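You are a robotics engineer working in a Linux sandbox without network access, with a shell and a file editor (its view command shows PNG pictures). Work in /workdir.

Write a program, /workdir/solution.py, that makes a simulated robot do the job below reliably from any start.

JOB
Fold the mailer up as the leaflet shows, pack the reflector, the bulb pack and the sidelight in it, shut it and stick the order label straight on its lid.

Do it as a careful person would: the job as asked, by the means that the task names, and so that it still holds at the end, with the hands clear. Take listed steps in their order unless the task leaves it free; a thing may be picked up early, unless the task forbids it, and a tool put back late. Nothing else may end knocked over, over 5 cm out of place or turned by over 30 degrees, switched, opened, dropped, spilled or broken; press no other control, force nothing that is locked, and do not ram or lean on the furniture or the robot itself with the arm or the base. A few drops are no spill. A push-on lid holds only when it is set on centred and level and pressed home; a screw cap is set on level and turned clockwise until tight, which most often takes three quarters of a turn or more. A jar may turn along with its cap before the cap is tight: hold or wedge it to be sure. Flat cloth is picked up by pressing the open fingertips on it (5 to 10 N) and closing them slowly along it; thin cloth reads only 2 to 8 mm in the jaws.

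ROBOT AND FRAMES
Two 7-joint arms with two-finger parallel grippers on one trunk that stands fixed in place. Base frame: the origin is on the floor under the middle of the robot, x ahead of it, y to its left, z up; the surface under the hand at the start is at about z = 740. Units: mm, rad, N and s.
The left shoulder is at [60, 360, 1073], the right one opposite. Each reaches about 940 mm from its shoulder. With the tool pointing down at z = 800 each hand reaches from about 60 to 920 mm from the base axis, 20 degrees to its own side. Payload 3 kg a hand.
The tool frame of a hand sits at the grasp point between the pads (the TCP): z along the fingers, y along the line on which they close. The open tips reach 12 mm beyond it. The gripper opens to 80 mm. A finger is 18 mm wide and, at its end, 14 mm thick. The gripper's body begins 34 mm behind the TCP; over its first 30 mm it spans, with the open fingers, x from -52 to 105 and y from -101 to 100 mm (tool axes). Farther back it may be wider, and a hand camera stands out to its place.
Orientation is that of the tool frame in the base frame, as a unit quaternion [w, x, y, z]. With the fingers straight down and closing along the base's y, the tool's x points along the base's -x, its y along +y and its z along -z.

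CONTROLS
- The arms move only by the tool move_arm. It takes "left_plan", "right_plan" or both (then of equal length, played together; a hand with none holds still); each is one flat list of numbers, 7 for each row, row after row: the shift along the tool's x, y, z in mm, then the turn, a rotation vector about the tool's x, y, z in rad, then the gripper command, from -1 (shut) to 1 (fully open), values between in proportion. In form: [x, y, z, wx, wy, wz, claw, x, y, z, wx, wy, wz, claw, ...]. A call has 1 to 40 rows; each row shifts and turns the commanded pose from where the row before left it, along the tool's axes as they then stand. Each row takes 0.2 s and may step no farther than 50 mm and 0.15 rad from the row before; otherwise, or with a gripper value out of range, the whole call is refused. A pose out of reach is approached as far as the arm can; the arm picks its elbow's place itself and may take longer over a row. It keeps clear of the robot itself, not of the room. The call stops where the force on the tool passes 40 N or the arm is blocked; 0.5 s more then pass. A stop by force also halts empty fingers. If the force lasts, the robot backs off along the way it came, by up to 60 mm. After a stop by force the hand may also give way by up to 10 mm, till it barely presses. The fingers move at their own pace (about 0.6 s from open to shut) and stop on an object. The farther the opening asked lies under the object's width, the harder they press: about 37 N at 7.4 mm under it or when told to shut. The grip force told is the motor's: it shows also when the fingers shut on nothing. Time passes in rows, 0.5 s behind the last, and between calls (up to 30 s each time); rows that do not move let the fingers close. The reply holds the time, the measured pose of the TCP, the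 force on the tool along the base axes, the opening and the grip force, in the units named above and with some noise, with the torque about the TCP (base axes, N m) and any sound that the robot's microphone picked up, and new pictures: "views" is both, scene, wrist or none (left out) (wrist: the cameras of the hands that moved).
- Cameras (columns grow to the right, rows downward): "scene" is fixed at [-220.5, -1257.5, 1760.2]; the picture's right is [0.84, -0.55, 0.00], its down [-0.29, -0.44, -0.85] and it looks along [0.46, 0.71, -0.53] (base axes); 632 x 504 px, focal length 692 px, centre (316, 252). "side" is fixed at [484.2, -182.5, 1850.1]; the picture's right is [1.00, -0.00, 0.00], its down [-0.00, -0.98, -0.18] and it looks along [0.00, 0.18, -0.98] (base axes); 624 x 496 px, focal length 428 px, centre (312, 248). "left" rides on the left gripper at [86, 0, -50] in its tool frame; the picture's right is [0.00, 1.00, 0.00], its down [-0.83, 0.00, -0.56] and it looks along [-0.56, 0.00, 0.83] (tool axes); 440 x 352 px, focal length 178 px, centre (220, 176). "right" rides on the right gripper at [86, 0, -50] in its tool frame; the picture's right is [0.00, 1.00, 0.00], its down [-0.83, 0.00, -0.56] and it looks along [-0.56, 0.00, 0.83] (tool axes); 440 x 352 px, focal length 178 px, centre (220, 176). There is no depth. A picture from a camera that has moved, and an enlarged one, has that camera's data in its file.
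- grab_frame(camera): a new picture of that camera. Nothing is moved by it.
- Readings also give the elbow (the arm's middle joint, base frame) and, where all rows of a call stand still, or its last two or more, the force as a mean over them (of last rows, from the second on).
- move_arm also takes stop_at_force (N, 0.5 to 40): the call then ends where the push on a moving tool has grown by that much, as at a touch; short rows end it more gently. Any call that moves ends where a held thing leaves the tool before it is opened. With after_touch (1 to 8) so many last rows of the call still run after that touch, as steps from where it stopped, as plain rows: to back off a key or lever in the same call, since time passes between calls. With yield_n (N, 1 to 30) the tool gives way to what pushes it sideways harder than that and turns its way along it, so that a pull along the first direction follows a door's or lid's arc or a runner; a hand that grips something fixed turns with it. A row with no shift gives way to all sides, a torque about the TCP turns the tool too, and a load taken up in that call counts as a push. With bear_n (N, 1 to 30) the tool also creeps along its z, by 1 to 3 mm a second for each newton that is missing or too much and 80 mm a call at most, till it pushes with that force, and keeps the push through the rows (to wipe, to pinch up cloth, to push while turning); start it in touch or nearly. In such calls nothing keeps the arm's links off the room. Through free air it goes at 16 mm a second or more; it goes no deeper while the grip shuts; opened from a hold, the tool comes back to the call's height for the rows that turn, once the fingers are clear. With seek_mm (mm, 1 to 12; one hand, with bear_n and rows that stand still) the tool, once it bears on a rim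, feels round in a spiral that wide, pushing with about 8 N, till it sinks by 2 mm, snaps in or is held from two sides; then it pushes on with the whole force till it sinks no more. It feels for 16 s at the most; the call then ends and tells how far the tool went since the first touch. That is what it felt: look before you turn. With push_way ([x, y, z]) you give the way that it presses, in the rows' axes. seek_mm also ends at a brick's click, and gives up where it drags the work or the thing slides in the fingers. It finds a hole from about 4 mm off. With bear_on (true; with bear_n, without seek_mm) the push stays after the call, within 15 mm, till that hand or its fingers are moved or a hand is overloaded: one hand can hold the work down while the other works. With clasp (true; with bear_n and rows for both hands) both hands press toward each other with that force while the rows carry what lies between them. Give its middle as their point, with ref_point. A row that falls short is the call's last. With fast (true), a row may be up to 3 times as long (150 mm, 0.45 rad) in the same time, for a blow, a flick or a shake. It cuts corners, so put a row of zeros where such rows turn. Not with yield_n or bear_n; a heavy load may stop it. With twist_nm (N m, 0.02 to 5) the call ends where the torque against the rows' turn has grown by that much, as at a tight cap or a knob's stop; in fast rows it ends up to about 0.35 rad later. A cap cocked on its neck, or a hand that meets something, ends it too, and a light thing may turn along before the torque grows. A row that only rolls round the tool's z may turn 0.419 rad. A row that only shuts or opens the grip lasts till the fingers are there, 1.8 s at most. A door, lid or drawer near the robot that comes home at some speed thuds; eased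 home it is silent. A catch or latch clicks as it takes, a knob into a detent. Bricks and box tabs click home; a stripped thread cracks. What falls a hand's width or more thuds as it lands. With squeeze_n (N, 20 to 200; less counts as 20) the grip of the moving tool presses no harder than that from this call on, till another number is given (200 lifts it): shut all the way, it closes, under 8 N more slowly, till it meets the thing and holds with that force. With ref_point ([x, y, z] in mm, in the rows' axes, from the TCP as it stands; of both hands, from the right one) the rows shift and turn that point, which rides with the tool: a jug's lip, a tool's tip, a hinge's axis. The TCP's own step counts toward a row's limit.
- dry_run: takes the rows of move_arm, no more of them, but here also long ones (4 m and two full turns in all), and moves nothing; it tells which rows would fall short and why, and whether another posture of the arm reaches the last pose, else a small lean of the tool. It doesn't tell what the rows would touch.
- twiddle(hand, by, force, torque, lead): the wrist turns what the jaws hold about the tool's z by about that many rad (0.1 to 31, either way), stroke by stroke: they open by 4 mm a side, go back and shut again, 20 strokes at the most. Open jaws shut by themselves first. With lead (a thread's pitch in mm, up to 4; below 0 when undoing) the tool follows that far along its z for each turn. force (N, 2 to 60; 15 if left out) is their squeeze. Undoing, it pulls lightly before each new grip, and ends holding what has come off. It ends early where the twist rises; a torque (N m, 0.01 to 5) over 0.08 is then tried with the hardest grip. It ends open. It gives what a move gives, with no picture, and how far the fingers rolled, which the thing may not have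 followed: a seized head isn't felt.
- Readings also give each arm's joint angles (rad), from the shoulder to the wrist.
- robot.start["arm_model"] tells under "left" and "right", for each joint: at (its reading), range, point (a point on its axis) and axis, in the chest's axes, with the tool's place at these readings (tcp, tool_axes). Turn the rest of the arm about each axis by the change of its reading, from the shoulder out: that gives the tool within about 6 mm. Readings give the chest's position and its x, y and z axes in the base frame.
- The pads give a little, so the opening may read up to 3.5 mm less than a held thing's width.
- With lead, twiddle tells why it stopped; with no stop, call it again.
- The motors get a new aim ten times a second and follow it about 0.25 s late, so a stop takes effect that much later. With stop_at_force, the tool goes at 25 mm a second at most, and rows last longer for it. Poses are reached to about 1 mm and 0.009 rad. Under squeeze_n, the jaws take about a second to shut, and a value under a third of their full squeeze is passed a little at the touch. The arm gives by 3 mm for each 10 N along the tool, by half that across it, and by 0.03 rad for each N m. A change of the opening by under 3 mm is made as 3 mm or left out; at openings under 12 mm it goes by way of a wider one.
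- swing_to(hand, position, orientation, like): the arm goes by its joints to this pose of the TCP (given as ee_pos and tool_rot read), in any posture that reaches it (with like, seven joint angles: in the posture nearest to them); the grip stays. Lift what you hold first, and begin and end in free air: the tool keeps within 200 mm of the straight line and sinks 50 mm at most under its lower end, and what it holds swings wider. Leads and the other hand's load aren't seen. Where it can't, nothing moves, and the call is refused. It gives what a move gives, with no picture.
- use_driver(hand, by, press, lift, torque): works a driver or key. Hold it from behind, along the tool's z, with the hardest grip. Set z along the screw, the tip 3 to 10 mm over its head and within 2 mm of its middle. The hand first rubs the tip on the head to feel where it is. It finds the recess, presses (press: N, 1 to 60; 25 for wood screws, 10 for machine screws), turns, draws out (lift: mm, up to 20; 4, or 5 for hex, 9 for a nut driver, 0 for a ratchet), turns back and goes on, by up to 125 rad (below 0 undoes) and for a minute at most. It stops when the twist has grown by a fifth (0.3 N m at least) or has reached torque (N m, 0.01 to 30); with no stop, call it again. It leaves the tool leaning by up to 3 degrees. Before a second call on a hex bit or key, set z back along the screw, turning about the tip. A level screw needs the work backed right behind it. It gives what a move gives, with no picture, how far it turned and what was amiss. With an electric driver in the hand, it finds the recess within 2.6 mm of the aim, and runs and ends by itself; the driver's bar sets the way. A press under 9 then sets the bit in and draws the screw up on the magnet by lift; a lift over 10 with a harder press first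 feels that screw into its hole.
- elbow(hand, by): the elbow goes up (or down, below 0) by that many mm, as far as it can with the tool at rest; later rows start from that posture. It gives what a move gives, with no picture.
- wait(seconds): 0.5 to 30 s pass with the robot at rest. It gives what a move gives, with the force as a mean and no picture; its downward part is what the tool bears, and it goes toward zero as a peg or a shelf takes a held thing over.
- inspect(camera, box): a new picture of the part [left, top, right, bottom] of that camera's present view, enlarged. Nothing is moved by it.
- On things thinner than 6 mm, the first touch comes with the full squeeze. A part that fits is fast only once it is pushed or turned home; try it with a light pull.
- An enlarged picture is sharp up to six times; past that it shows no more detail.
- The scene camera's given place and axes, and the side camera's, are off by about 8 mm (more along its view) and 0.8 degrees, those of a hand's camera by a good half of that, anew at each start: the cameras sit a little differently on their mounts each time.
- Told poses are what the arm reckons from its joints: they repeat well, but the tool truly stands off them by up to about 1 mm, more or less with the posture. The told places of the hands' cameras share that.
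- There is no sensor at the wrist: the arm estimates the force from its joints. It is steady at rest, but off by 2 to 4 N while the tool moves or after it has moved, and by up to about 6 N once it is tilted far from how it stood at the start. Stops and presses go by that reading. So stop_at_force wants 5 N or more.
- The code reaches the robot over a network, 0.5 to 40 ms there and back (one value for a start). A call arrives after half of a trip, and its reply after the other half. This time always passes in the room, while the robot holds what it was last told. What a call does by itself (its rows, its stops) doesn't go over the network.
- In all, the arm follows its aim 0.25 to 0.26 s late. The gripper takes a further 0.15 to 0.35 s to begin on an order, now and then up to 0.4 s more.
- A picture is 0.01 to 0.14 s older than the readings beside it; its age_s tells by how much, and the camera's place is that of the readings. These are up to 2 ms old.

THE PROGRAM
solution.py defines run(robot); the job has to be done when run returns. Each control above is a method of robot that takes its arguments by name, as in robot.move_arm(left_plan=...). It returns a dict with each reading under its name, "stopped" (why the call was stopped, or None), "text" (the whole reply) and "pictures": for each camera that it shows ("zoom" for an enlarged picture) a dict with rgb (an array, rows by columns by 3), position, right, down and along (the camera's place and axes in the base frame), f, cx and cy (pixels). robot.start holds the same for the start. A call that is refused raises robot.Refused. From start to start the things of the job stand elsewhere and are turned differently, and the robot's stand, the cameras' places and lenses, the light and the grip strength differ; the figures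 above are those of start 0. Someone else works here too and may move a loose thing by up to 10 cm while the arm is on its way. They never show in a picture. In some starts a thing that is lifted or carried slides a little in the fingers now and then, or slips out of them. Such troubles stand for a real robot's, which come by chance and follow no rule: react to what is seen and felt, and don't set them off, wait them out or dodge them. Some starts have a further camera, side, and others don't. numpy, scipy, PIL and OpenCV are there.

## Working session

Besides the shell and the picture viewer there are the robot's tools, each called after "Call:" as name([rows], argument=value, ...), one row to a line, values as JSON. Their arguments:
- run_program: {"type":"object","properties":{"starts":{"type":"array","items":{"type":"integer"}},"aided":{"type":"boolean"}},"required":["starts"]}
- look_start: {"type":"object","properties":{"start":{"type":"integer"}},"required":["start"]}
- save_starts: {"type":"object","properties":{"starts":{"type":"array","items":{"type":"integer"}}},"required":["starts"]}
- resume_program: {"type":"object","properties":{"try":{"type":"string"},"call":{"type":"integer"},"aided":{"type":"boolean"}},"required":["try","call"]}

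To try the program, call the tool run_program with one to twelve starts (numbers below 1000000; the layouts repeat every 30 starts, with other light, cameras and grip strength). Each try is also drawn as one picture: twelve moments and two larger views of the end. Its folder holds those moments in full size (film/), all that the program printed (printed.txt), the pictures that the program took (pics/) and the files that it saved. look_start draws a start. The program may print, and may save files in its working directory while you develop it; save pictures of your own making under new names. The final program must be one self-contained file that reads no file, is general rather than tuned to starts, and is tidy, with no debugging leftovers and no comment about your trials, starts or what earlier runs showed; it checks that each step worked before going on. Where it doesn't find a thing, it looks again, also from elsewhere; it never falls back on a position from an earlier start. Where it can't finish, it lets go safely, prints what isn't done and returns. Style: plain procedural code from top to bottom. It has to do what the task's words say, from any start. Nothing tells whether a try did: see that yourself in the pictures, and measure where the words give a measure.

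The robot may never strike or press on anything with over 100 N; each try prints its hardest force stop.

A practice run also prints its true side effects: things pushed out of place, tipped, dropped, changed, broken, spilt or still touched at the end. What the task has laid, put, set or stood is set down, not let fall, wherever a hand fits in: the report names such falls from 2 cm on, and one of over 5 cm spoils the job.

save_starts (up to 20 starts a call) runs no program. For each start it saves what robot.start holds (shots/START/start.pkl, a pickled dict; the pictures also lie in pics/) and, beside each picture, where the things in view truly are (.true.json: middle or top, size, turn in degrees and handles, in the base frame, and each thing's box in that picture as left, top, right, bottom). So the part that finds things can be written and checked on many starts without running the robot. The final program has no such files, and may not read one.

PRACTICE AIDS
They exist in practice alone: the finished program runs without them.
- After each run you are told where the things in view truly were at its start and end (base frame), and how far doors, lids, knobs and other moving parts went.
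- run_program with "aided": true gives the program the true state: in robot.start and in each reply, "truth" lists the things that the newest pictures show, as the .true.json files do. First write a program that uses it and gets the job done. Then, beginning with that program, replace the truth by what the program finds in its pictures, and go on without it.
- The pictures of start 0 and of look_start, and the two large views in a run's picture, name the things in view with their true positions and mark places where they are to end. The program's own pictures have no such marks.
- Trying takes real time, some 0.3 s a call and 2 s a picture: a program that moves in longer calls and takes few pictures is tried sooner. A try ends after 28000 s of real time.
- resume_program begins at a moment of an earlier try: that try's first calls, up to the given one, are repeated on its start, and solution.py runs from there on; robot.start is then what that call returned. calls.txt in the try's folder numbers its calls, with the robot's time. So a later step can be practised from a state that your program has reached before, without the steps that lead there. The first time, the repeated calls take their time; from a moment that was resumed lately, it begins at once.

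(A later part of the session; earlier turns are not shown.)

```bash
cd /workdir; cat src/steps.py
```

```text
def press_down(hand, point, R, opening, height=120.0, side=1):
    """Presses the fingertips on the card at `point`, which holds the mailer on the table."""
    lowest = vec(6 * -np.sign(round(R[2, 0], 2)), 0, 9)
    touch = on_mailer((*point, 6), R, opening, lowest, side)
    travel(hand, shifted(touch, (0, 0, 8)), height)
    free = force(hand)
    move(hand, [shifted(touch, (0, 0, -4))], step=2)
    press(hand, vec(0, 0, -1), 14, free)


def withdraw(hand, height=130.0, away=(0, 0, 10)):
    """Takes the hand `away` from the work, up, and out to its own side."""
    p, R, opening = shifted(S['aim'][hand], away)
    z = max(p[2], S['table'] + height)
    aside = vec(np.clip(p[0], 480, 650), S['mailer'][1] + 310 * SIDE[hand], z)
    move(hand, [(p, R, opening), (vec(p[0], p[1], z), R, opening), (aside, R, opening)])


def inner_corner(R, inward, opening=80):
    """The outer tip corner of the finger that stands toward `inward`, in tool axes."""
    return vec(0, np.sign(R[:, 1] @ vec(*inward)) * (opening / 2 + 13.5), 12)


def fold_front_wall():
    press_down('left', (25, 26), attitude(270, 42, 90), 50)

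    def at(y, z, lean=0.0):
        R = attitude(180, lean, 270)
        return on_mailer((-50, y, z), R, 80, inner_corner(R, (0, 1, 0)))

    travel('right', at(-120, 8))
    table = feel_table({'right': at(-120, 0)})['right']
    move('right', [at(-119, table + 1), at(-111.5, table + 0.6)], step=1.5)
    arc = along([(3, 60.5, 0), (60, 60, 0), (100, 59.5, 12), (125, 61, 14), (147, 62.5, 14)], 4)
    move('right', [at(-51.5 - r * cos(a) + 1.2 * sin(a), 1.5 + r * sin(a) - 1.2 * cos(a), lean) for a, r, lean in arc])
    angles()  # DEV
    order('wait', seconds=8)
    move('right', [at(-10, 60, 14), at(-60, 80, 8), at(-90, 90)], step=15)
    withdraw('left')


def lift_flap_edge():
    press_down('right', (-40, 170), attitude(55, 42, 235), 40)
    R = attitude(180)

    def at(y, z):
        return on_mailer((40, y, z), R, 80, inner_corner(R, (0, -1, 0)))

    travel('left', at(277, 8))
    table = feel_table({'left': at(277, 0)})['left']
    move('left', [at(275, table + 1), at(267, table + 0.6)], step=1.5)
    move('left', [at(214.2 + 53 * cos(a) + 1.2 * sin(a), 1.5 + 53 * sin(a) - 1.2 * cos(a)) for a in range(4, 53, 4)])
    angles()  # DEV
    order('wait', seconds=3)
    move('left', [at(265, 44), at(285, 42), at(320, 50)], step=8)
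    move('right', [shifted(S['aim']['right'], (0, 0, 12)), backed(shifted(S['aim']['right'], (0, 0, 12)), 50)])
    withdraw('right')


def raise_back_wall():
    press_down('right', (-188, 0), attitude(180), 66)

    def under(x, y, z, lean):
        return on_mailer((x, y, z), attitude(90, lean, 90), 12, (-9, 0, 12))

    travel('left', under(-30, 286, 12, 22))
    move('left', [under(-30, 277, 9, 24), under(-30, 260, 9, 24)], step=6)
    lift = along([(0, 260, 9, 24), (2, 257, 18, 33), (5, 251, 36, 43), (8, 243, 56, 52), (11, 232, 70, 58)], 1)
    slide = along([(0, 232, 70, 58), (9, 202, 74, 61), (18, 180, 87, 68), (27, 158, 94, 72), (36, 136, 90, 70),
                   (45, 112, 80, 64), (54, 90, 68, 58), (60, 74, 61, 53)], 1)
    arc = along([(72, 60, 50), (85, 56, 44), (100, 55, 33), (120, 55, 22), (143, 55, 12)], 4)
    way = [under(-30, *row[1:]) for row in lift]
    way += [under(-55 + 22 * abs((k + 1) % 6 - 3), y, z, lean) for k, y, z, lean in slide]
    way += [under(0, 51.5 + r * cos(a), r * sin(a), lean) for a, r, lean in arc]
    move('left', way[:40])
    angles()  # DEV
    move('left', way[40:])
    angles()  # DEV
    order('wait', seconds=8)
    move('left', way[-1:72:-2])
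    angles()  # DEV
    withdraw('right')


def other(hand):
    return HANDS[1 - HANDS.index(hand)]


def leant(camera, x, y):
    return attitude(camera, np.hypot(x, y), heading((x, y)))


def wall_grip(hand, opening, z=45.0, y=0.0, tilt=0.0, aside=25.0):
    """The hold on the front wall; the hand stands and leans `aside`, and `tilt` lifts the far end of the mailer."""
    edge = vec(88.2, 0, 0)
    point = edge + rot_y(tilt) @ (vec(30 + aside, y - 53.5, z) - edge)
    return on_mailer(point, rot_y(tilt) @ rot_x(2.6) @ attitude(0, aside, 0), opening, side=-SIDE[hand])


def take_front_wall(hand, aside=25.0):
    def at(opening, y):
        return wall_grip(hand, opening, y=y, aside=aside)

    travel(hand, backed(at(40, -30), 40), 250)
    move(hand, [backed(at(40, -3), 35), at(40, -3), at(0, -1), at(0, -1), at(0, 0)], step=15)
    if not 1 < width(hand) < 7:
        raise Trouble('the front wall is not in the fingers')


def let_go_front_wall(hand):
    pose = shifted(S['aim'][hand], (0, 0, 0), 30)
    clear = backed(pose, 32)
    move(hand, [pose] * 4 + [clear, shifted(clear, rot_z(S['mailer'][2]) @ (0, -30, 15))], step=15)


def carry(hand, goal):
    """Slides the mailer by its front wall to the place (x, y, yaw)."""
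    take_front_wall(hand, 0)
    start = vec(*S['mailer'])
    n = int(max(np.linalg.norm(goal[:2] - start[:2]) / 15, abs(goal[2] - start[2]) / 5)) + 1
    way = []
    for t in np.arange(n + 1) / n:
        S['mailer'] = start + (goal - start) * t
        way.append(wall_grip(hand, 0, 46.5, aside=0))
    move(hand, way + [wall_grip(hand, 0, 44, aside=0)])
    let_go_front_wall(hand)


def fold_front_ear(hand):
    side = -SIDE[hand]

    def at(a, z=26.0):
        off = 1.5 + 9 * abs(cos(a)) + 6.75 * abs(sin(a))
        r = np.interp(a, (0, 60, 100, 155), (36, 36, 41, 34))
        point = (85 + r * cos(a) + off * sin(a), -51.5 + r * sin(a) - off * cos(a), z)
        R = attitude(270)
        return on_mailer(point, R, 80, vec(0, 46.75 * np.sign(R[:, 1] @ vec(-1, 0, 0)), 12), side)

    travel(hand, at(-35, 80), 130)
    move(hand, [at(-35)] + [at(a) for a in range(-25, 156, 10)], step=20)
    angles()  # DEV
    order('wait', seconds=8)
    move(hand, [at(140), at(125), at(110), at(95), at(95, 90)], step=20)
    angles()  # DEV


def fold_back_ear(hand):
    side = -SIDE[hand]
    table = [(-10, 1, 36, -8, 124, 86, 36), (15, -8, 38, -3, 127, 63, 38), (40, -16, 41, 2, 119, 39, 41),
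             (65, -50, 40, -13, 108, 30, 41), (90, -83, 40, -29, 92, 29, 41), (125, -100, 46, -31, 72, 26, 42), (158, -98, 37, -32, 57, 36, 38)]
    way = [on_mailer(row[4:], leant(*row[1:4]), 63, (0, -38.25, 12), side) for row in along(table, 5)]
    travel(hand, shifted(way[0], (0, SIDE[hand] * 70, 10), 80), 200)
    move(hand, [shifted(way[0], (0, 0, 0), 80)], step=20)
    move(hand, way, step=20)
    angles()  # DEV
    order('wait', seconds=8)
    move(hand, way[-1:18:-2])
    angles()  # DEV
    withdraw(hand, 200)


def curl_side_wall(hand):
    """Gets under the side wall while the other hand tilts the mailer, and ends astride the upright outer wall."""
    holder = other(hand)

    def at(x, z, camera, lean, opening):
        """The inner finger's tip at (x, z)."""
        return on_mailer((x, -8, z), rot_x(8 * (camera - 180) / 90) @ attitude(camera, lean, 0), opening, (0, opening / 2, 12), -SIDE[hand])

    travel(hand, at(245, 20, 180, 48, 0), 240)
    move(holder, [wall_grip(holder, 0, tilt=7)], turn=0.03)
    angles()  # DEV
    move(hand, [at(235, 11, 180, 48, 0), at(202, 11, 180, 48, 0)], step=12)
    move_both({hand: [at(202 - k, 11 + 5.5 * k, 180, 49, 0) for k in range(1, 6)],
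               holder: [wall_grip(holder, 0, 45 - 0.4 * k, tilt=7 - 1.4 * k) for k in range(1, 6)]})
    angles()  # DEV
    curl = along([(0, 197, 38, 180, 50, 0), (4, 178, 64, 180, 50, 0), (8, 157, 84, 200, 50, 0), (14, 135, 93, 240, 50, 0),
                  (19, 110, 96, 270, 50, 0), (23, 90, 99, 270, 50, 49), (27, 59, 93, 270, 50, 49)], 1)
    move(hand, [at(*row[1:]) for row in curl])


def astride(hand, x, z, lean, opening):
    """The hand astride the outer wall, with the outer finger's tip at (x, z)."""
    return on_mailer((x, -8, z), rot_x(8) @ attitude(270, lean, 0), opening, (0, -opening / 2, 12), -SIDE[hand])


def fold_side_wall(hand):
    """Rolls the hand upright astride the outer wall, which turns the inner wall down into the box."""
    roll = along([(0, 55, 50, 49), (6, 42, 35, 45), (11, 37, 20, 38), (15, 32, 8, 30.5), (18, 29, 0, 23)], 1)
    roll = [astride(hand, 90.3, *row[1:]) for row in roll]
    sprung_back = is_bare((195, 210), (-30, 0, 30), (3,), -SIDE[hand])
    if sprung_back:
        travel(hand, astride(hand, 200, 46, 50, 49), 240)
        move(hand, [astride(hand, x, z, 50, 49) for x, z in ((160, 42), (123, 42), (106, 50))] + roll[:10], step=6)
        roll = roll[10:]
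    else:
        curl_side_wall(hand)
    angles()  # DEV
    let_go_front_wall(other(hand))
    push_lid_upright(other(hand))
    move(hand, roll[:-5])
    order('wait', seconds=5)
    move(hand, roll[-5:])


def lock_side_wall(hand):
    """Clamps the two layers and rocks the hand inward, which levers the tab into its slot; the palm presses it home."""
    def at(z, lean, opening):
        return on_mailer((85, -8, z), rot_x(8) @ attitude(270, lean, 0), opening, (0, 0, 0), -SIDE[hand])

    clicks = S['clicks']
    move(hand, [at(41, -3, 26), at(40, -8, 27)] + [at(40, -8, 0)] * 3)
    move(hand, [at(40, 0, 0)], turn=0.04)
    grip(hand, 15)
    grip(hand, 0)
    tab(hand, 'shut')  # DEV
    if width(hand) < 5:
        raise Trouble('the side wall is not in the fingers')
    move(hand, [at(38.5, -17, 0)], turn=0.03)
    tab(hand, 'pried')  # DEV
    grip(hand, 18)
    move(hand, [at(38, 0, 15), at(36, 0, 14), at(33, 0, 14), at(29, 0, 14)])
    tab(hand, 'home')  # DEV
    return S['clicks'] > clicks or measured(hand)[0][2] < S['table'] + 34.4


def push_lid_upright(hand):
    """Pushes the back wall upright by the flap, so that its ears pass under the tops of the side walls."""
    def at(y, z):
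        return on_mailer((28, y, z), attitude(0, 40, 0), 0, side=-SIDE[hand])

    travel(hand, at(185, 240), 250)
    move(hand, [at(185, 172), at(150, 178), at(100, 186), at(60, 188), at(44, 188)], step=12)
    angles()  # DEV


def put_in(name, x, y, z, lean):
    """Carries the held thing low to the side of the mailer, over its wall and down into it, unless it slides in the fingers."""
    def at(x, y, z, lean=0.0, opening=0):
        return on_mailer((x, y - 8, z), rot_x(7) @ rot_y(lean) @ attitude(270), opening)

    travel('left', at(-270, -15, 26), 38)
    if sits_well('left', name):
        travel('left', at(x, -18, 88, lean), 100)
        opening = width('left') + 8
        if sits_well('left', name) and worked(move, 'left', [at(x, y, 82, lean), at(x, y, z + 22, lean)], step=20, jolts=0):
            lower('left', at(x, y, z, lean))
            angles()  # DEV
            move('left', [shifted(S['aim']['left'], (0, 0, 0), opening)] * 3 + [at(x, y, 80, lean, opening), at(x, -25, 92, lean, opening)], step=20)
            goods()  # DEV
            travel('left', at(-270, -25, 92, 0, 80), 104)
            S['goods'][name] = vec(*placed((x, y), S['mailer']), 0)
            S['goods'][name] = search_good('left', name)
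            return
        travel('left', at(-270, -15, 26), 115)
    set_down('left', name, vec(*placed((-270, -15), S['mailer']), 0))


def from_side(hand, point, opening, finger):
    return on_mailer(point, attitude(180, 77, 0), opening, finger, -SIDE[hand])


def hold_box(hand):
    """Presses the fingertips on the top of the side wall."""
    touch = from_side(hand, (86, -10, 66), 44, (-9, 0, 12))
    travel(hand, shifted(touch, (0, 35 * SIDE[hand], 12)), 130)
    move(hand, [shifted(touch, (0, 0, 5))] * 2, step=12)
    free = force(hand)
    move(hand, [shifted(touch, (0, 0, -2.5))], step=2.5)
    press(hand, vec(0, 0, -1), 12, free)


def let_go_box(hand):
    pose = S['aim'][hand]
    move(hand, [shifted(pose, (0, y * SIDE[hand], z)) for y, z in ((0, 5), (8, 10), (70, 30))], step=20)


def fold_wing(hand):
    def at(a, r, opening):
        corner = opening / 2 + 13.5 * (a < 90)
        point = (77.2 + r * cos(a) + 1.5 * sin(a), 54 - r * sin(a) + 1.5 * cos(a), 98)
        R = attitude(180, 77, 0)
        return from_side(hand, point, opening, (0, corner * np.sign(R[:, 1] @ vec(0, -1, 0)), 12))

    out = along([(-25, 36, 40), (85, 36, 40)], 10)
    back = along([(95, 24, 40), (115, 30, 34), (135, 32, 26), (155, 32, 16.5)], 5)
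    first = at(*out[0])
    travel(hand, shifted(first, (0, 50 * SIDE[hand], 10)), 130)
    move(hand, [at(*row) for row in out], step=20)
    angles()  # DEV
    move(hand, [at(*row) for row in back])
    angles()  # DEV
    order('wait', seconds=8)
    move(hand, [at(*row[:2], row[2] + 6) for row in back[::-2]] + [backed(at(*back[0][:2], 46), 50)], step=15)
    angles()  # DEV


def over_lid(hand, y, z, lean, opening, depth=12):
    """The hand astride lid and flap, with the point `depth` of its rear finger's face at (y, z)."""
    return on_mailer((12, y, z), rot_x(lean) @ attitude(0), opening, (0, -opening / 2, depth), -SIDE[hand])


def fold_flap(hand):
    """Presses the flap over with the palm, while the fingers keep it from slipping away."""
    travel(hand, over_lid(hand, 85, 240, 0, 80), 250)
    press = [over_lid(hand, y, z, 0, opening, -34) for y, z, opening in ((85, 222, 80), (72, 205, 80), (58, 180, 80), (54, 167, 80), (54, 167, 63))]
    move(hand, press, step=8)
    angles()  # DEV
    tilt = [over_lid(hand, 53.5, 166.5, lean, 63, -34) for lean in range(6, 31, 6)]
    move(hand, tilt)
    angles()  # DEV
    order('wait', seconds=8)
    move(hand, tilt[::-1] + [over_lid(hand, 55, 170, 0, 80, -34)])
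    angles()  # DEV


def shut_lid(hand):
    opening = 44

    def push(lid, reach, lean):
        """The rear fingertip on the lid."""
        return over_lid(hand, *(vec(51.5, 64.5) + rot_z(lid)[:2, :2] @ vec(1.0, reach)), lean, opening)

    def tuck(lid, flap):
        """The front fingertip on the flap, and the rear one just over the lid."""
        tip = vec(0, 99.7) + rot_z(flap)[:2, :2] @ vec(1.0, 30)
        lean = max(0, lid - np.degrees(np.arccos((2.0 - tip[0]) / opening)))
        y, z = vec(51.5, 64.5) + rot_z(lid)[:2, :2] @ tip + opening * vec(cos(lean), sin(lean))
        return over_lid(hand, y, z, lean, opening)

    first = tuck(0, 70)
    move(hand, [shifted(S['aim'][hand], (0, 0, 62)), shifted(first, (0, 0, 12)), shifted(first, (0, 0, 12))], step=20)
    for part in ([(0, 70), (10, 88), (34, 96)], [(34, 96), (50, 113)], [(50, 113), (58, 113), (66, 109)]):
        move(hand, [tuck(*row) for row in along(part, 2.5)])
        angles()  # DEV
    move(hand, [push(*row) for row in along([(67, 60, 19), (72, 60, 12), (78, 60, 2), (87, 60, -8)], 1.5)])
    angles()  # DEV
    for press in (0, 1.5, 3):
        move(hand, [shifted(push(90, 60, -8), (0, 0, -press))], step=2)
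        angles()  # DEV
    move(hand, [shifted(push(90, 60, -8), (0, 0, 60))], step=5)
    angles()  # DEV


def label_grip(opening, shift=(0, 0, 0), lean=59.0):
    """The pinch on the near right corner of the label."""
    turn = rot_z(S['label'][2])
    R = turn @ attitude(270, lean, 0)
    return lifted(S['label'][:2], LABEL_HEIGHT) + turn @ (vec(22, -19, 0) + vec(*shift)) - 12 * R[:, 2], R, opening


def look_at_label():
    """Measures the label on its feeder from close by."""
    for _ in range(3):
        travel('right', label_grip(80, (0, 10, 85), 25), 200)
        order('wait', seconds=0.5)
        place, share = refine([snapshot('right')], 'label', edges_of(LABEL, (LABEL_HEIGHT,) * 2), S['label'], (14, 6, 3))
        log(f"  label#{S['n']}", place.round(1), (place - S['label']).round(1), round(share, 2))  # DEV
        if share > 0.6:
            return place
        place, quality = find_label(look_around(['right'])[:2])
        if quality < 0.5 or np.linalg.norm(place[:2] - S['label'][:2]) > 130:
            break
        S['label'] = place
    raise Trouble('the label is not on its feeder')


def take_label():
    S['label'] = look_at_label()
    move('right', [label_grip(30, (50, 0, 60), 45), label_grip(30, (35, 0, 4))], step=20)
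    move('right', [label_grip(30)], step=8)
    move('right', [label_grip(0, (0, 0, z)) for z in (0, 0, 1, 2, 3, 3, 3)])
    lab()  # DEV
    move('right', [label_grip(0, (0, 0, 15)), label_grip(0, (0, 0, 60))], step=4)
    lab()  # DEV


def held_label_error():
    """Where the label hangs over the lid, and where it should hang; it slopes down from the fingers."""
    edges = edges_of(LABEL * (cos(35), 1), (103, 103))
    edges[:, 4:] += edges[:, :1] * sin(35) / cos(35)
    wanted = vec(*placed((13, 0), S['mailer']), S['mailer'][2])
    seen, share = refine(look_from({'left': on_mailer((-35, -29, 275), attitude(180), 80)}), 'label', edges, wanted, (16, 8, 4, 2))
    log('  held label', (seen - wanted).round(1), round(share, 2))  # DEV
    if share < 0.3:
        raise Trouble('the label is not in the fingers')
    return seen, wanted


def stick_label():
    def held(x, z, opening=0):
        p, R, _ = on_mailer((x, -19, 66 + z), attitude(270, 59, 0), opening)
        turn = rot_z(wanted[2] - seen[2])
        return turn @ (p - vec(*seen[:2], 0)) + vec(*wanted[:2], 0), turn @ R, opening

    def on_lid(x, z, opening=12):
        return on_mailer((x, 0, 66 + z), attitude(180, 25, 180), opening, (9, 0, 12))

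    seen = wanted = np.zeros(3)
    travel('right', held(31.5, 50), 140)
    seen, wanted = held_label_error()
    lab()  # DEV
    move('left', [on_mailer((-150, 0, 200), attitude(180, 25, 180), 12)])
    move('right', [held(31.5, 50), held(32, 35), held(35.5, 26), held(38, 19)], step=3)
    lab()  # DEV
    travel('left', on_lid(-9, 20), 100)
    move('left', [on_lid(-9, 4), on_lid(-9, -2)], step=4)
    lab()  # DEV
    move('right', [held(38, 19, 13)] * 4)
    move('right', [held(57, 22, 13), held(82, 34, 13)], step=4)
    lab()  # DEV
    withdraw('right', 150)
    for x in (-9, 10, 30, 50):
        move('left', [shifted(S['aim']['left'], (0, 0, 14)), on_lid(x, 12, 22), on_lid(x, 12, 22), on_lid(x, 3, 22), on_lid(x, -2, 22)], step=10)
    lab()  # DEV
    withdraw('left', 150)
```

```bash
cd /workdir; cat src/job.py; cat tmp/main_stage.py; cat src/look.py; cat src/dev.py
```

```text
def bring_to(place):
    """Slides the mailer to `place`, unless it stands there."""
    for _ in range(3):
        if np.abs(S['mailer'][:2] - place[:2]).max() < 20 and abs(S['mailer'][2] - place[2]) < 8:
            return
        carry('left', place)
        look_at_mailer()
    raise Trouble('the mailer could not be slid to its place')


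def get_clear():
    """Sets down what is carried, lets go, draws the hands out of the work and takes them aside."""
    for hand in sorted(HANDS, key=lambda hand: -S['aim'][hand][0][2]):
        p, R, opening = S['aim'][hand]
        if opening == 0 and width(hand) > 25:
            worked(lower, hand, (vec(p[0], p[1], max(S['table'] + 17, p[2] - 195)), R, 0))
        worked(grip, hand, max(opening, width(hand) + 15))
        if p[2] < S['table'] + 240:
            worked(move, hand, [backed(S['aim'][hand], 60)], step=15)
            worked(withdraw, hand, 280)
    rest(*HANDS)


def front_wall():
    if not lay_crosswise():
        return False
    fold_front_wall()
    return is_folded('front wall', (-60, -30, 30, 60), (-68,), (3,))


def back_wall():
    bring_to(S['crosswise'])
    lift_flap_edge()
    raise_back_wall()
    withdraw('left', 280, (0, 50, 40))
    return is_folded('back wall', (-50, 0, 50), (150, 190), (3,))


def ears(hand):
    bring_to(S['facing'])
    take_front_wall(other(hand))
    fold_front_ear(hand)
    fold_back_ear(hand)
    look_from({hand: on_mailer((150, 0, 180), attitude(0), 80, side=-SIDE[hand])})
    turned_in = all(is_bare((105, 115, 125), (y,), (35, 42), -SIDE[hand]) for y in (-54, 54))
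    let_go_front_wall(other(hand))
    look_at_mailer()
    return turned_in


def side_wall(hand):
    holder = other(hand)
    bring_to(S['facing'])
    take_front_wall(holder)
    fold_side_wall(hand)
    locked = any(lock_side_wall(hand) for _ in range(4))
    move(hand, [shifted(backed(S['aim'][hand], 70), (0, 0, 0), 22)], step=15)
    move(holder, [shifted(S['aim'][holder], (20, 0, 70))])
    withdraw(holder, 260)
    withdraw(hand, 250, (0, 60 * SIDE[hand], 10))
    return is_folded(hand + ' wall', (115, 150), (-30, 0, 30), (3,), -SIDE[hand]) and locked


def is_packed(name):
    inside = placed(S['goods'][name][:2] - S['mailer'][:2], (0, 0, -S['mailer'][2]))
    log(f"  packed#{S['n']}", name, inside.round())  # DEV
    return bool(np.all(np.abs(inside) < (80, 50)))


def pack(name, *spot):
    for _ in range(8):
        if take_good('left', name):
            look_at_mailer(['right'])
            put_in(name, *spot)
        rest('left')
        if is_packed(name):
            return True
    return False


def wing(hand):
    hold_box(other(hand))
    fold_wing(hand)
    let_go_box(other(hand))
    look_at_mailer()
    return is_bare((100, 110, 120), (54,), (110, 130), -SIDE[hand])


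def shut():
    hold_box('left')
    fold_flap('right')
    shut_lid('right')
    let_go_box('left')
    return is_folded('lid', (-76, 76), (-30, -10, 10), (85, 91))


def label():
    take_label()
    look_at_mailer(['left'], aside=False)
    stick_label()
    look_at_mailer()
    wanted = vec(*placed((20, 0), S['mailer']), S['mailer'][2])
    place, share = refine(S['views'], 'label', edges_of(LABEL, (64, 64)), wanted, (14, 6, 3))
    log('  label fit', (place - wanted).round(1), round(share, 2))  # DEV
    return bool(share > 0.3 and abs(place[2] - S['mailer'][2]) < 6)


STAGES = [
    ('finding the things', survey),
    ('making room', clear_the_way),
    ('the front wall', front_wall),
    ('the back wall', back_wall),
    ('the right ears', ears, 'right'),
    ('the left ears', ears, 'left'),
    ('the left side wall', side_wall, 'left'),
    ('the right side wall', side_wall, 'right'),
    ('packing the reflector', pack, 'reflector', -44.5, 2.5, 18.5, 17),
    ('packing the bulb pack', pack, 'bulb pack', 38, 4, 18, -12),
    ('packing the sidelight', pack, 'sidelight', -6, 4, 24, 0),
    ('the left wing', wing, 'left'),
    ('the right wing', wing, 'right'),
    ('shutting the lid', shut),
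    ('the label', label),
]


def tried(stage, *arguments):
    """Does a stage; where it fails, clears the hands, looks anew and does it again."""
    for _ in range(3):
        if worked(stage, *arguments):
            return True
        log('FAILED', stage.__name__, arguments); angles()  # DEV
        worked(get_clear)
        worked(look_at_mailer)
    return False


def run(robot):
    np.seterr(all='ignore')
    S.update(robot=robot, reading=robot.start, table=TABLE_HEIGHT, mailer=np.zeros(3), folded=set(), clicks=0, grey={},
             mount={hand: np.zeros(6) for hand in HANDS})
    S['aim'] = {hand: (*measured(hand), width(hand)) for hand in HANDS}
    begin(robot); S['quiet'] = 1  # DEV
    for done, (name, *stage) in enumerate(STAGES):
        if not tried(*stage):
            print('Not done:', ', '.join(rest_of_it[0] for rest_of_it in STAGES[done:]))
            return
        log('STAGE', name, True); angles(); save(name)  # DEV


def look_from(poses):
    """Takes the hands to their poses, high over the work, and returns their views."""
    move_both({hand: way_over(hand, pose, pose[0][2] - S['table']) + [pose] for hand, pose in poses.items()})
    S['views'] = [snapshot(hand) for hand in poses]
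    return S['views']


def look_around(hands=HANDS, rise=0.0):
    views = []
    for x, y, z, camera, lean in ((560, 440, 350, 90, 12), (560, 180, 320, 90, 0), (690, 190, 320, 20, 0),
                                  (580, 170, 320, 180, 0), (400, 170, 320, 180, 0)):
        views += look_from({hand: (vec(x - rise, SIDE[hand] * y - 40, S['table'] + z + rise),
                                   attitude(SIDE[hand] * camera, lean, -90 * SIDE[hand]), 80) for hand in hands})
    return views


def survey():
    """Finds the blank, the goods, the label, the leaflet and the table's edges, and how the cameras sit."""
    for rise in (0, 40):
        views = look_around(rise=rise)
        blank, quality = find_blank(views)
        log('blank', blank, quality)  # DEV
        if quality < 0.6:
            continue
        S['mailer'] = calibrate(views, blank)
        S['leaflet'] = find_leaflet(views)
        found = {name: find_good(views, name) for name in GOODS}
        found['label'] = find_label(views[1:4:2])
        places = np.array([place for place, _ in found.values()])
        S['near'] = max(table_edge(views, 0, places[:, 0].min() - 30, -1, (-700, 450)), S['leaflet'].min() - 560)
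        S['end'] = table_edge(views, 1, max(places[:, 1].max() + 30, 380), 1, (S['near'] + 20, S['near'] + 450))
        log(S['mailer'], S['mount'], 'near', S['near'], 'end', S['end'], 'far', S['leaflet'].min(), found)  # DEV
        if min(quality for _, quality in found.values()) > 0.3:
            S['goods'] = {name: found[name][0] for name in GOODS}
            S['label'] = refine(views[1:2], 'label', edges_of(LABEL, (LABEL_HEIGHT,) * 2), found['label'][0])[0]
            return
    raise Trouble('not all things of the job were found')


def mailer_edges():
    """Those edges of the mailer that have a sure place, as far as it is folded."""
    edges, box = edges_of(BLANK), edges_of(rounded(179.4, 105, 0.1), (0.5, 65))
    for part, out in {'front wall': (0, -1), 'back wall': (0, 1), 'left wall': (-1, 0), 'right wall': (1, 0)}.items():
        if part in S['folded']:
            edges = edges[edges[:, :2] @ out < (90.2 if out[0] else 53.8)]
            if part != 'back wall' or 'lid' in S['folded']:
                edges = np.r_[edges, box[box[:, 2:4] @ out > 0.9]]
    return edges


def look_at_mailer(hands=HANDS, aside=True):
    """Measures anew where the mailer is."""
    edges = mailer_edges()
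    for attempt in range(3):
        x, y = placed(MIDDLE * ('back wall' not in S['folded']), S['mailer'])
        views = look_from({hand: (vec(max(x - 100, 380), y + 150 * SIDE[hand], S['table'] + 280 + 30 * attempt), attitude(180), 80) for hand in hands})
        place, share = refine(views, 'card', edges, S['mailer'])
        if share < 0.6:
            fits = [refine(views, 'card', edges, guess) for guess in search_card(views, edges[::2], S['mailer'])]
            place, share = max([(place, share)] + fits, key=lambda fit: fit[1])
        log(f"  look#{S['n']}", place.round(1), 'moved', (place - S['mailer']).round(1), round(share, 2), true_error(place))  # DEV
        if share > 0.42:
            S['mailer'] = place
            if aside:
                rest(*hands)
            return
    raise Trouble('the mailer was not found')


def is_bare(xs, ys, zs, side=1):
    """Did the last look show no card at these points of the mailer's frame?"""
    points = np.array([[on_mailer((x, y, z), np.eye(3), 0, (0, 0, 0), side)[0] for x in xs for y in ys for z in zs]])
    bare = np.any([likeness('card', sample(view['rgb'], project(view, points))) < 0.4 for view in S['views']], 0)
    log('  bare', xs, ys, zs, side, bare.mean().round(2))  # DEV
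    return bool(bare.mean() > 0.6)


def is_folded(part, *points):
    """Looks whether the part has left these points, and keeps the record of what is folded."""
    S['folded'].add(part)
    look_at_mailer()
    if not is_bare(*points):
        S['folded'].discard(part)
    return part in S['folded']


LOG = open('log.txt', 'w')
def log(*a): print(*a, file=LOG, flush=True)
def note(h):
    r = S['reading']; p, R = measured(h)
    ex = [l for l in r['text'].split('\n') if not (l.startswith(('left_', 'right_', 'chest', 't:', 'truth', 'stopped in', 'stops so')) or 'allow a turn' in l)]
    x, y, yaw = S.get('mailer', (0, 0, 0)); Q = rot_z(-yaw)
    q = Q @ (p + 12 * R[:, 2] - vec(x, y, S['table'])); F = Q @ force(h); e = Q @ (S['aim'][h][0] - p)
    f = lambda v: ' '.join('%.0f' % x for x in v); g = lambda v: ' '.join('%.1f' % x for x in v)
    if S.get('quiet') and not r['stopped'] and not ex and np.linalg.norm(F) < 5: return
    log(f"#{S['n']} t{r['t']:.0f} {h[0]} p {f(q)} e {g(e)} F {f(F)} w{width(h):.0f}", *(['q', g(r[h + '_joint angles'])] if S.get('joints') or 'reach' in r['text'] else []), (r['stopped'] or '')[:75], *[e[:200] for e in ex])
def truth(cams=('side',)):
    T = {}
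    for c in cams:
        S['n'] += 1
        T.update({t['name']: t for t in S['robot'].grab_frame(camera=c).get('truth', [])})
    return T
SHORT = lambda n: ''.join(w[0] for w in n.split()[1:])
def angles(cams=('side',), tag=''):
    if not S.get('aided') or S.get('mute'): return
    T = truth(S.get('watch', cams if 'side' in S['cams'] else ('scene',))); m = T.get('mailer')
    log(f"   #{S['n']}", tag, m and (*[round(x) for x in m['centre'][:2]], round(m['yaw']), m['tilt']), ' '.join(f"{SHORT(n)}={t['now']:.0f}" for n, t in sorted(T.items()) if 'now' in t and abs(t['now']) > 1.5))
    return T
def exact(T):
    m = T['mailer']; yaw = m['yaw']; c = vec(*m['centre'][:2])
    S['mailer'] = (c[0], c[1], yaw)
def zoom_at(cam, P, half):
    c = S['cams'][cam]
    d = np.array(P, float) - np.array(c['position']); z = d @ np.array(c['along'])
    u = c['cx'] + c['f'] * (d @ np.array(c['right'])) / z; v = c['cy'] + c['f'] * (d @ np.array(c['down'])) / z
    r = c['f'] * half / z; H, W = c['rgb'].shape[:2]; S['n'] += 1
    return S['robot'].inspect(camera=cam, box=[float(b) for b in [max(0, u - r * 1.25), max(0, v - r), min(W, u + r * 1.25), min(H, v + r)]])
def shot(cam='scene', at=(0, 0, 60), half=170):
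    if cam not in S['cams']:
        S['n'] += 1; S['cams'][cam] = S['robot'].grab_frame(camera=cam)['pictures'][cam]
    r = zoom_at(cam, on_mailer(at, np.eye(3), 0, (0, 0, 0))[0], half)
    T = {t['name']: t for t in r.get('truth', [])}; m = T.get('mailer')
    log(f"    shot#{S['n']}", m and (m['centre'], m['yaw'], m['tilt']), ' '.join(f"{SHORT(n)}={t['now']:.0f}" for n, t in sorted(T.items()) if 'now' in t and abs(t['now']) > 1.5))
    return T
def begin(robot, n=0):
    np.set_printoptions(precision=2, suppress=True, linewidth=250); np.seterr(all='ignore')
    S.update(aided='truth' in robot.start, folded=set(), grey={}, mount={h: np.zeros(6) for h in HANDS}, clicks=0, robot=robot, reading=robot.start, n=n, table=740.0, cams={k: v for k, v in robot.start.get('pictures', {}).items() if k in ('scene', 'side')})
    S['aim'] = {h: (*measured(h), width(h)) for h in HANDS}


def save(tag):
    log(f"SAVE {tag} n={S['n']}", repr({k: (np.round(v, 2).tolist() if isinstance(v, np.ndarray) else v) for k, v in S.items() if k in ('mailer', 'folded')}))
    import pickle
    pickle.dump({k: v for k, v in S.items() if k not in ('robot', 'reading', 'cams')}, open(f"state_{S['n']}.pkl", 'wb'))

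def local(t):
    x, y, yaw = S['mailer']
    return (rot_z(-yaw) @ (vec(*t['centre']) - vec(x, y, S['table']))).round(), round(wrap(t['yaw'] - yaw)), t.get('tilt')
def goods():
    if S.get('aided'):
        T = truth(('side', 'left') if 'side' in S['cams'] else ('scene', 'left')); log('   goods', *[f"{n[0]} {local(T[n])}" for n in GOODS if n in T])
def lab():
    if S.get('aided'):
        T = truth(('scene', 'right')); t = T.get('order label'); log(f"   lab#{S['n']}", t and (t['centre'], t['yaw'], local(t), t['foot_top_z']))
def tab(hand, tag=''):
    if not S.get('aided'): return
    T = truth(S.get('watch', ('side', hand) if 'side' in S['cams'] else ('scene', hand))); a = [T.get(f'mailer {hand} {n}', {}).get('now', np.nan) for n in ('outer wall', 'wall top', 'inner wall')]
    c = np.cumsum(a); L = vec(63, 6.8, 63.8); p, R = measured(hand); x, y, yaw = S['mailer']; q = rot_z(-yaw) @ (p + 12 * R[:, 2] - vec(x, y, S['table'])); F = rot_z(-yaw) @ force(hand)
    m = T.get('mailer'); dx = m and (rot_z(-yaw) @ (vec(*m['centre']) - vec(x, y, 0)))[0]
    log(f"   tab#{S['n']}", tag, a, 'X %.1f z %.1f' % (88.2 + L @ cos(c), 1.5 + L @ sin(c)), 'tip %.1f %.1f' % (abs(q[0]), q[2]), 'w%.1f' % width(hand), F.round(), 'T%.2f' % (rot_z(-yaw) @ vec(*S['reading'][hand + '_wrist_torque']))[1], 'g%.0f' % S['reading'][hand + '_grip_force'], 'clicks', S['clicks'], 'box %.0f' % (dx or 0))
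def true_error(place):
    if not S.get('aided'): return ''
    m = {t['name']: t for t in S.get('last_truth', [])}.get('mailer')
    return m and ('err', (rot_z(-place[2]) @ vec(*(place[:2] - m['centre'][:2]), 0))[:2].round(1), round(wrap(place[2] - m['yaw']), 1))
```

```bash
cd /workdir; cat src/see.py; cat src/plan.py
```

```text
def mirrored(half):
    return np.array(half + [(-x, y) for x, y in half[::-1]], float)


def rounded(length, breadth, radius):
    corners = [(x * (length / 2 - radius), y * (breadth / 2 - radius)) for x, y in ((1, -1), (1, 1), (-1, 1), (-1, -1))]
    return np.array([(x + radius * cos(90 * k + a), y + radius * sin(90 * k + a))
                     for k, (x, y) in enumerate(corners) for a in (-90, -60, -30, 0)])


BLANK = mirrored([(12, -114.7), (80, -114.7), (109, -110.6), (132.6, -96.5), (132, -52.6), (149.5, -53.3), (155, -49), (219.7, -45.9),
                  (219.7, 45.9), (155, 49), (149.5, 53.3), (132, 52.6), (132.6, 96.5), (108, 111), (87, 111.5), (77, 117.2),
                  (97.6, 123.5), (113, 135.7), (131.1, 158.8), (131.1, 188.8), (80, 207.2), (72.6, 218), (72.5, 253.3),
                  (66.3, 265.3), (54.2, 271.4)])
MAP = np.stack(np.meshgrid(np.arange(100.0, 1150, 4), np.arange(-800.0, 700, 4), indexing='ij'), -1)
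GOODS = {'reflector': (87.3, 33, 8.3), 'bulb pack': (70.5, 44, 1), 'sidelight': (68.5, 32.7, 16.3)}
GOOD_SIDES = {'reflector': (10.4, 15), 'bulb pack': (5, 16.5), 'sidelight': (9.8, 14.3)}
LABEL = rounded(76, 58, 1)
LABEL_HEIGHT = 75.5
FEEDER = rounded(124, 142, 1) + (0, 42)


def placed(points, place):
    """Points (x, y) of a thing's own frame in the base frame, with the thing at `place` (x, y, yaw)."""
    return np.asarray(points, float) @ rot_z(place[2])[:2, :2].T + vec(*place[:2])


def lifted(points, z):
    """Points (x, y) at the height z over the table."""
    return np.concatenate([points, (S['table'] + z + 0 * points[..., 0])[..., None]], -1)


def take_view(hand, picture):
    """The picture in units of the table's grey, with NaN where the hand itself shows."""
    rgb = picture['rgb'].astype(np.float32) + 1
    rgb[226:, :158] = rgb[226:, 276:] = rgb[300:] = np.nan
    if hand not in S['grey']:
        S['grey'][hand] = np.median(rgb[(np.abs(np.log(rgb[..., 0] / rgb[..., 2])) < 0.27) & (rgb[..., 1] > 60)], 0)
    axes = np.array([picture['right'], picture['down'], picture['along']]).T
    return dict(picture, hand=hand, rgb=rgb / S['grey'][hand], axes=axes, position=vec(*picture['position']))


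def snapshot(hand):
    S['n'] += 1  # DEV
    reply = S['robot'].grab_frame(camera=hand)
    S['last_truth'] = reply.get('truth', [])  # DEV
    return take_view(hand, reply['pictures'][hand])


def camera_of(view):
    """The camera's place and axes, corrected for the way that it sits on its mount."""
    mount = S['mount'][view['hand']]
    return view['position'] + view['axes'] @ mount[:3], view['axes'] @ Rotation.from_rotvec(np.radians(mount[3:])).as_matrix()


def project(view, points):
    position, axes = camera_of(view)
    q = (points - position) @ axes
    return vec(view['cx'], view['cy']) + view['f'] * q[..., :2] / np.maximum(q[..., 2:], 1)


def sample(image, uv):
    uv = (np.clip(uv, -9, 9999) - 0.5).astype(np.float32)
    return cv2.remap(image, uv[..., 0], uv[..., 1], cv2.INTER_LINEAR, borderValue=[np.nan] * 3)


def from_above(view, z=0.0, grid=MAP):
    return sample(view['rgb'], project(view, lifted(grid, z)))


def likeness(name, rgb):
    """How much each pixel has the colour of that thing: about 1 on it, and 0 or less beside it."""
    r, g, b = np.moveaxis(rgb, -1, 0)
    if name == 'reflector':
        return (r - 2.5 * g + 1.5 * b) / 0.5
    if name == 'bulb pack':
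        return (b - r) / 0.4
    if name == 'sidelight':
        return np.maximum(np.minimum(r - g - 0.3, g - b) / 0.35, np.minimum((r - 1.6) / 0.3, np.minimum(r - g - 0.1, g - b) / 0.1))
    if name == 'label':
        return np.minimum((r - 1) / 0.5, (r - b) / 0.1 + 0.3) * (r < 1.35 * b)
    if name == 'leaflet':
        return (r - b) / 0.2
    return (r - b) / 0.48 * ((r < 1.55 * g) & (g < 1.9 * b))


def match(votes, outline, yaws, rim=3):
    """The place (x, y, yaw) where `outline` best covers the map's votes (1 for, -1 against), and how well."""
    half = int(np.abs(np.linalg.norm(outline, axis=1)).max() / 4) + rim + 1
    padded = cv2.copyMakeBorder(votes.astype(np.float32), *[half] * 4, cv2.BORDER_CONSTANT, value=0)
    best = (-1.0, None)
    for yaw in yaws:
        inside = np.zeros((2 * half + 1,) * 2, np.float32)
        cv2.fillPoly(inside, [np.int32(16 * (placed(outline, (0, 0, yaw))[:, ::-1] / 4 + half))], 1, shift=4)
        pattern = 2 * inside - cv2.dilate(inside, cv2.getStructuringElement(cv2.MORPH_ELLIPSE, (2 * rim + 1,) * 2))
        scores = cv2.matchTemplate(padded, pattern, cv2.TM_CCORR) / np.abs(pattern).sum()
        if scores.max() > best[0]:
            best = (scores.max(), vec(*MAP[np.unravel_index(scores.argmax(), scores.shape)], yaw))
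    return best[::-1]


def votes_of(views, name, z, print_cells=1):
    """For each cell of the map, from -1 to 1: do the views that show it show the thing there? Print is closed over."""
    maps = [from_above(view, z) for view in views]
    seen = sum(np.isfinite(rgb[..., 0]) for rgb in maps)
    votes = (2.0 * sum(likeness(name, rgb) > 0.5 for rgb in maps) - seen) / np.maximum(seen, 1)
    return cv2.morphologyEx(votes, cv2.MORPH_CLOSE, np.ones((print_cells, print_cells)))


def edges_of(outline, heights=(2.3, 3), spacing=4.0):
    """Rows (x, y, nx, ny, foot, top): points on the sides of a prism, whose outline runs counterclockwise."""
    rows = []
    for a, b in zip(outline, np.roll(outline, -1, 0)):
        length = np.linalg.norm(b - a)
        way, count = (b - a) / length, int(length / spacing)
        rows += [(*(a + way * length * (k + 0.5) / count), way[1], -way[0], *heights) for k in range(count)]
    return np.array(rows)


def outline_height(view, edges, points, out):
    """A side that faces the camera ends at its foot, any other at its top."""
    return np.where(((camera_of(view)[0][:2] - points) * out).sum(-1) > 0, edges[:, 4], edges[:, 5])


def find_edges(view, name, edges, place, reach):
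    """Where the thing ends in the picture, near these edges of a prism: rows (x, y, z, u, v, nu, nv)."""
    points, out = placed(edges[:, :2], place), placed(edges[:, 2:4], (0, 0, place[2]))
    z = outline_height(view, edges, points, out)
    uv = project(view, lifted(points, z))
    normal = project(view, lifted(points + out[:, ::-1] * (-1, 1), z)) - uv
    normal = normal[:, ::-1] * (-1, 1) / (np.linalg.norm(normal, axis=1, keepdims=True) + 1e-9)
    steps = np.arange(-reach - 4, reach + 4.1, 0.5)
    profiles = sample(likeness(name, view['rgb']), uv[:, None] + steps[:, None] * normal[:, None])
    windows = np.lib.stride_tricks.sliding_window_view(profiles, 17, 1)
    falls = np.nan_to_num((windows[..., 4:8].mean(2) - windows[..., 9:13].mean(2)) * (windows[..., 13:].mean(2) < 0.4))
    best = falls.argmax(1)
    window = windows[np.arange(len(best)), best]
    inner, outer = window[:, 1:4].mean(1), window[:, 13:16].mean(1)
    good = (inner - outer > 0.35) & (falls.max(1) > 0.2) & np.isfinite(window).all(1)
    shift = steps[best + 4] - 0.25 + 0.5 * (window[:, 4:13] - outer[:, None]).sum(1) / np.maximum(inner - outer, 0.1)
    return np.c_[edges[:, :2], z, uv + shift[:, None] * normal, normal][good]


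def misses(view, found, place):
    """How far, in pixels, the edges of a thing at `place` lie from those that were found."""
    return ((project(view, lifted(placed(found[:, :2], place), found[:, 2])) - found[:, 3:5]) * found[:, 5:]).sum(1)


def softened(pixels):
    return pixels / np.sqrt(1 + np.abs(pixels) / 0.3)


def refine(views, name, edges, place, reaches=(8, 4, 2)):
    """Fits the place of a prism to its edges in the views; also gives the share of them that fit."""
    def pixels(x):
        return np.concatenate([misses(view, rows, x) for view, rows in zip(views, found)])

    for reach in reaches:
        found, start = [find_edges(view, name, edges, place, reach) for view in views], vec(*place)
        place = least_squares(lambda x: np.r_[softened(pixels(x)), 0.01 * (x - start)], start, max_nfev=15).x
    return place, (np.abs(pixels(place)) < 1.5).sum() / len(edges) / len(views)


def search_card(views, edges, place):
    """For each of some turns, the place near `place` where the most edges have card on their inner side alone."""
    shifts = np.mgrid[-128:129:8.0, -128:129:8.0].reshape(2, -1).T
    guesses = []
    for yaw in place[2] + np.arange(-42, 43, 6):
        points, out = placed(edges[:, :2], (*place[:2], yaw)) + shifts[:, None], placed(edges[:, 2:4], (0, 0, yaw))
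        scores = 0
        for view in views:
            z = outline_height(view, edges, points, out)
            inner, outer = (likeness('card', sample(view['rgb'], project(view, lifted(points + way * out, z)))) for way in (-8, 8))
            scores += ((inner > 0.4) & (outer < 0.4)).sum(1)
        guesses.append(vec(*(place[:2] + shifts[scores.argmax()]), yaw))
    return guesses


def find_blank(views):
    return match(votes_of(views, 'card', 3), BLANK, range(-180, 180, 4), 8)


def find_good(views, name):
    return match(votes_of(views, name, 14, 3) * (MAP[..., 1] < S.get('end', 640)), rounded(*GOODS[name]), range(-90, 90, 10))


def find_label(views):
    return match(votes_of(views, 'label', LABEL_HEIGHT, 4) * (MAP[..., 0] < S['leaflet'].min() + 60), LABEL, range(-170, -10, 5))


def under_blank():
    corners = np.int32((placed(BLANK, S['mailer']) - MAP[0, 0])[:, ::-1] / 4 + 0.5)
    return cv2.dilate(cv2.fillPoly(np.zeros(MAP.shape[:2], np.uint8), [corners], 1), np.ones((5, 5))) > 0


def find_leaflet(views):
    """For each y of the map, the x at which the leaflet begins."""
    shown = np.uint8((votes_of(views, 'leaflet', 0) > 0) & (MAP[..., 0] > S['mailer'][0]) & ~under_blank())
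    _, parts, sizes, _ = cv2.connectedComponentsWithStats(cv2.morphologyEx(shown, cv2.MORPH_OPEN, np.ones((5, 5))))
    if len(sizes) < 2:
        raise Trouble('the leaflet was not found')
    leaflet = cv2.dilate(np.uint8(parts == 1 + sizes[1:, 4].argmax()), np.ones((1, 9)))
    return np.where(leaflet, MAP[..., 0], 2000).min(0)


def table_edge(views, axis, start, way, band):
    """The first line that runs right across `band`, going along `axis` from `start`; else where the views end."""
    grid = np.moveaxis(MAP, axis, 0)
    grid = grid[:, (grid[0, :, 1 - axis] > band[0]) & (grid[0, :, 1 - axis] < band[1])]
    rgb = np.concatenate([from_above(view, 0, np.ascontiguousarray(grid)) for view in views], 1)
    steps = np.ma.median(np.ma.masked_invalid(np.abs(rgb[4:] - rgb[:-4]).sum(2)), axis=1).filled(1)
    steps[[0, -1]] = 1
    lines = grid[2:-2, 0, axis][steps > 0.18]
    return lines[way * (lines - start) > 0][::way][0] + 4 * way


def calibrate(views, place):
    """Fits the place of the flat blank and the mounts of both cameras to the views."""
    def residuals(x):
        S['mount'] = {'left': x[3:9], 'right': x[9:]}
        pixels = np.concatenate([misses(view, edges, x[:3]) for view, edges in zip(views, found)])
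        return np.r_[softened(pixels), 0.3 * x[3:] / np.tile([4, 4, 7, 0.5, 0.5, 0.5], 2)]

    x = np.r_[place, S['mount']['left'], S['mount']['right']]
    for reach in (10, 4, 2):
        found = [find_edges(view, 'card', edges_of(BLANK), x[:3], reach) for view in views]
        x = least_squares(residuals, x, x_scale='jac', max_nfev=12).x
        residuals(x)
    return x[:3]


SHOULDER = {'left': vec(60, 360), 'right': vec(60, -360)}
MIDDLE = vec(0, 41.5)
ENDS = (((26, 269.2), (26, -113.3)), ((131.5, 78), (-131.5, 78)), ((131.5, -76), (-131.5, -76)))
BROAD, NARROW, LEANING = (90, 0), (0, 5), (0, 22)
CLASPS = [(ends[::way], styles) for styles in ((BROAD, BROAD), (BROAD, LEANING), (NARROW, NARROW), (NARROW, LEANING))
          for ends in ENDS for way in (1, -1)] + [(ENDS[0][::way], (LEANING, LEANING)) for way in (1, -1)]
HAND_SHAPE = np.array([(x, y, z) for x, z in ((-20, -34), (20, -34), (-26, -70), (26, -70)) for y in range(-100, 101, 25)] +
                      [(x, y, z) for x, z in ((-9, 12), (9, 12), (-52, -45), (77, -50), (105, -55)) for y in (-15, 15)])


def in_reach(hand, pose):
    return 318 < np.linalg.norm((pose[0] - 250 * pose[1][:, 2])[:2] - SHOULDER[hand]) < 780


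def off_feeder(points):
    """How far the nearest of the points (x, y) stands from the feeder."""
    beyond = np.abs((points - S['label'][:2]) @ rot_z(S['label'][2])[:2, :2] - (0, 42)) - (62, 71)
    return (np.linalg.norm(np.maximum(beyond, 0), axis=1) + np.minimum(beyond.max(1), 0)).min()


def off_leaflet(points):
    return (np.interp(points[:, 1], MAP[0, :, 1], S['leaflet']) - points[:, 0]).min()


def off_line(point, a, b):
    t = np.clip((point - a) @ (b - a) / ((b - a) @ (b - a) + 1e-9), 0, 1)
    return np.linalg.norm(point - a - t * (b - a))


def choose_places():
    """Where the mailer lies crosswise while its long walls are raised, and where it then stands facing the robot."""
    feeder = placed(FEEDER, S['label'])[:, 1].max()
    x = min(max(S['near'] + 210, 500), S['leaflet'].min() - 242)
    S['crosswise'] = vec(x, max(feeder + 290, -80, 300 - 0.8 * x), 0)
    S['facing'] = vec(min(max(S['near'] + 110, 490), S['leaflet'].min() - 195), max(feeder + 380, 0), -90)


def in_the_way(point, margin=45.0):
    """Would a thing at `point` be touched by the mailer or by the fingers that fold it?"""
    crosswise, facing = S['crosswise'], S['facing']
    lanes = [(placed(MIDDLE, S['mailer']), placed(MIDDLE, crosswise), 265), (crosswise[:2], facing[:2], 235),
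             (*placed([(5, 270), (5, 370)], crosswise), 55), (*placed([(-200, -8), (-320, -8)], facing), 35),
             (*placed([(0, 0), (0, 150)], facing), 215)]
    return any(off_line(point, a, b) < half + margin for a, b, half in lanes)


def parking_place(point, others, hands):
    """The free spot nearest to `point` that these hands reach."""
    spots = [vec(x, y) for x in np.arange(S['near'] + 70, S['near'] + 600, 15) for y in np.arange(150, S['end'] - 45, 15)
             if off_leaflet(vec(x, y) + [(75, -105), (75, 0), (75, 105)]) > 0]
    spots = [p for p in spots if all(335 < np.linalg.norm(p - SHOULDER[hand]) < 765 for hand in hands)
             and all(np.linalg.norm(p - q) > 108 for q in others)]
    for p in sorted(spots, key=lambda p: np.linalg.norm(p - point)):
        if len(hands) > 1 or not in_the_way(p, 52):
            return p
    raise Trouble('there is no free spot to put the goods aside')


def clasp_poses(place, clasp, gap, z):
    """The shut fingers of each hand at their end of the blank, `gap` away from it."""
    ends, poses = placed(clasp[0], place), {}
    for hand, end, far_end, (turn, lean) in zip(HANDS, ends, ends[::-1], clasp[1]):
        out = (end - far_end) / np.linalg.norm(end - far_end)
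        R = attitude(heading(out) + turn * SIDE[hand], lean, heading(-out))
        face = vec(-9 * cos(turn), -13.5 * sin(turn) * SIDE[hand], 12)
        poses[hand] = (lifted(end + (gap + 2.5 * sin(lean)) * out, z) - R @ face, R, 0)
    return poses


def slant(place, clasp):
    return abs(wrap(heading(np.subtract(*placed(clasp[0], place))) - 90))


def clasp_is_clear(place, clasp):
    if slant(place, clasp) > 54 or placed(clasp[0], place)[:, 0].min() < S['near'] + 20:
        return False
    for hand, pose in clasp_poses(place, clasp, 4, 0).items():
        shape = HAND_SHAPE @ pose[1].T + pose[0] - vec(0, 0, S['table'])
        if (not in_reach(hand, pose) or off_feeder(shape[shape[:, 2] < LABEL_HEIGHT + 9, :2]) < 10
                or off_leaflet(shape[:, :2] - 0.5 * shape[:, 2:] * (1, 0)) < 10):
            return False
    return True


def next_stroke(yaw):
    """The first of the fewest strokes that turn the blank back by `yaw` and lay it crosswise: its clasp and its places."""
    start, target = placed(MIDDLE, S['mailer']), placed(MIDDLE, S['crosswise'])
    shifts, turns = int(np.linalg.norm(target - start) / 15) + 1, int(abs(yaw) / 4.5) + 1
    outline = edges_of(BLANK, spacing=12)[:, :2]
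    room = np.minimum((14, 8), vec(off_feeder(placed(outline, S['mailer'])), off_leaflet(placed(outline, S['mailer']))) - 2)

    def place(i, j):
        angle = yaw * (1 - j / turns)
        return vec(*(start + (target - start) * i / shifts - placed(MIDDLE, (0, 0, angle))), angle)

    queue, done = [(0.0, ((0, 0, k),)) for k in range(len(CLASPS))], set()
    while queue:
        cost, path = heapq.heappop(queue)
        i, j, k = path[-1]
        if path[-1] in done or not (0 <= i <= shifts + 3 and -5 <= j <= turns):
            continue
        done.add(path[-1])
        card = placed(outline, place(i, j))
        if not clasp_is_clear(place(i, j), CLASPS[k]) or off_feeder(card) < room[0] or off_leaflet(card) < room[1]:
            continue
        if (i, j) == (shifts, turns):
            count = [node[2] == path[0][2] for node in path + ((0, 0, None),)].index(False)
            return CLASPS[path[0][2]], [place(*node[:2]) for node in path[:count]]
        awkward = 1 + (slant(place(i, j), CLASPS[k]) / 45) ** 4 + k / 20
        for di, dj in ((1, 1), (1, 0), (0, 1), (1, -1), (-1, 1), (-1, 0), (0, -1)):
            heapq.heappush(queue, (cost + awkward * np.hypot(di, dj), path + ((i + di, j + dj, k),)))
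        for other_clasp in range(len(CLASPS)):
            heapq.heappush(queue, (cost + 60, path + ((i, j, other_clasp),)))
    return None
```

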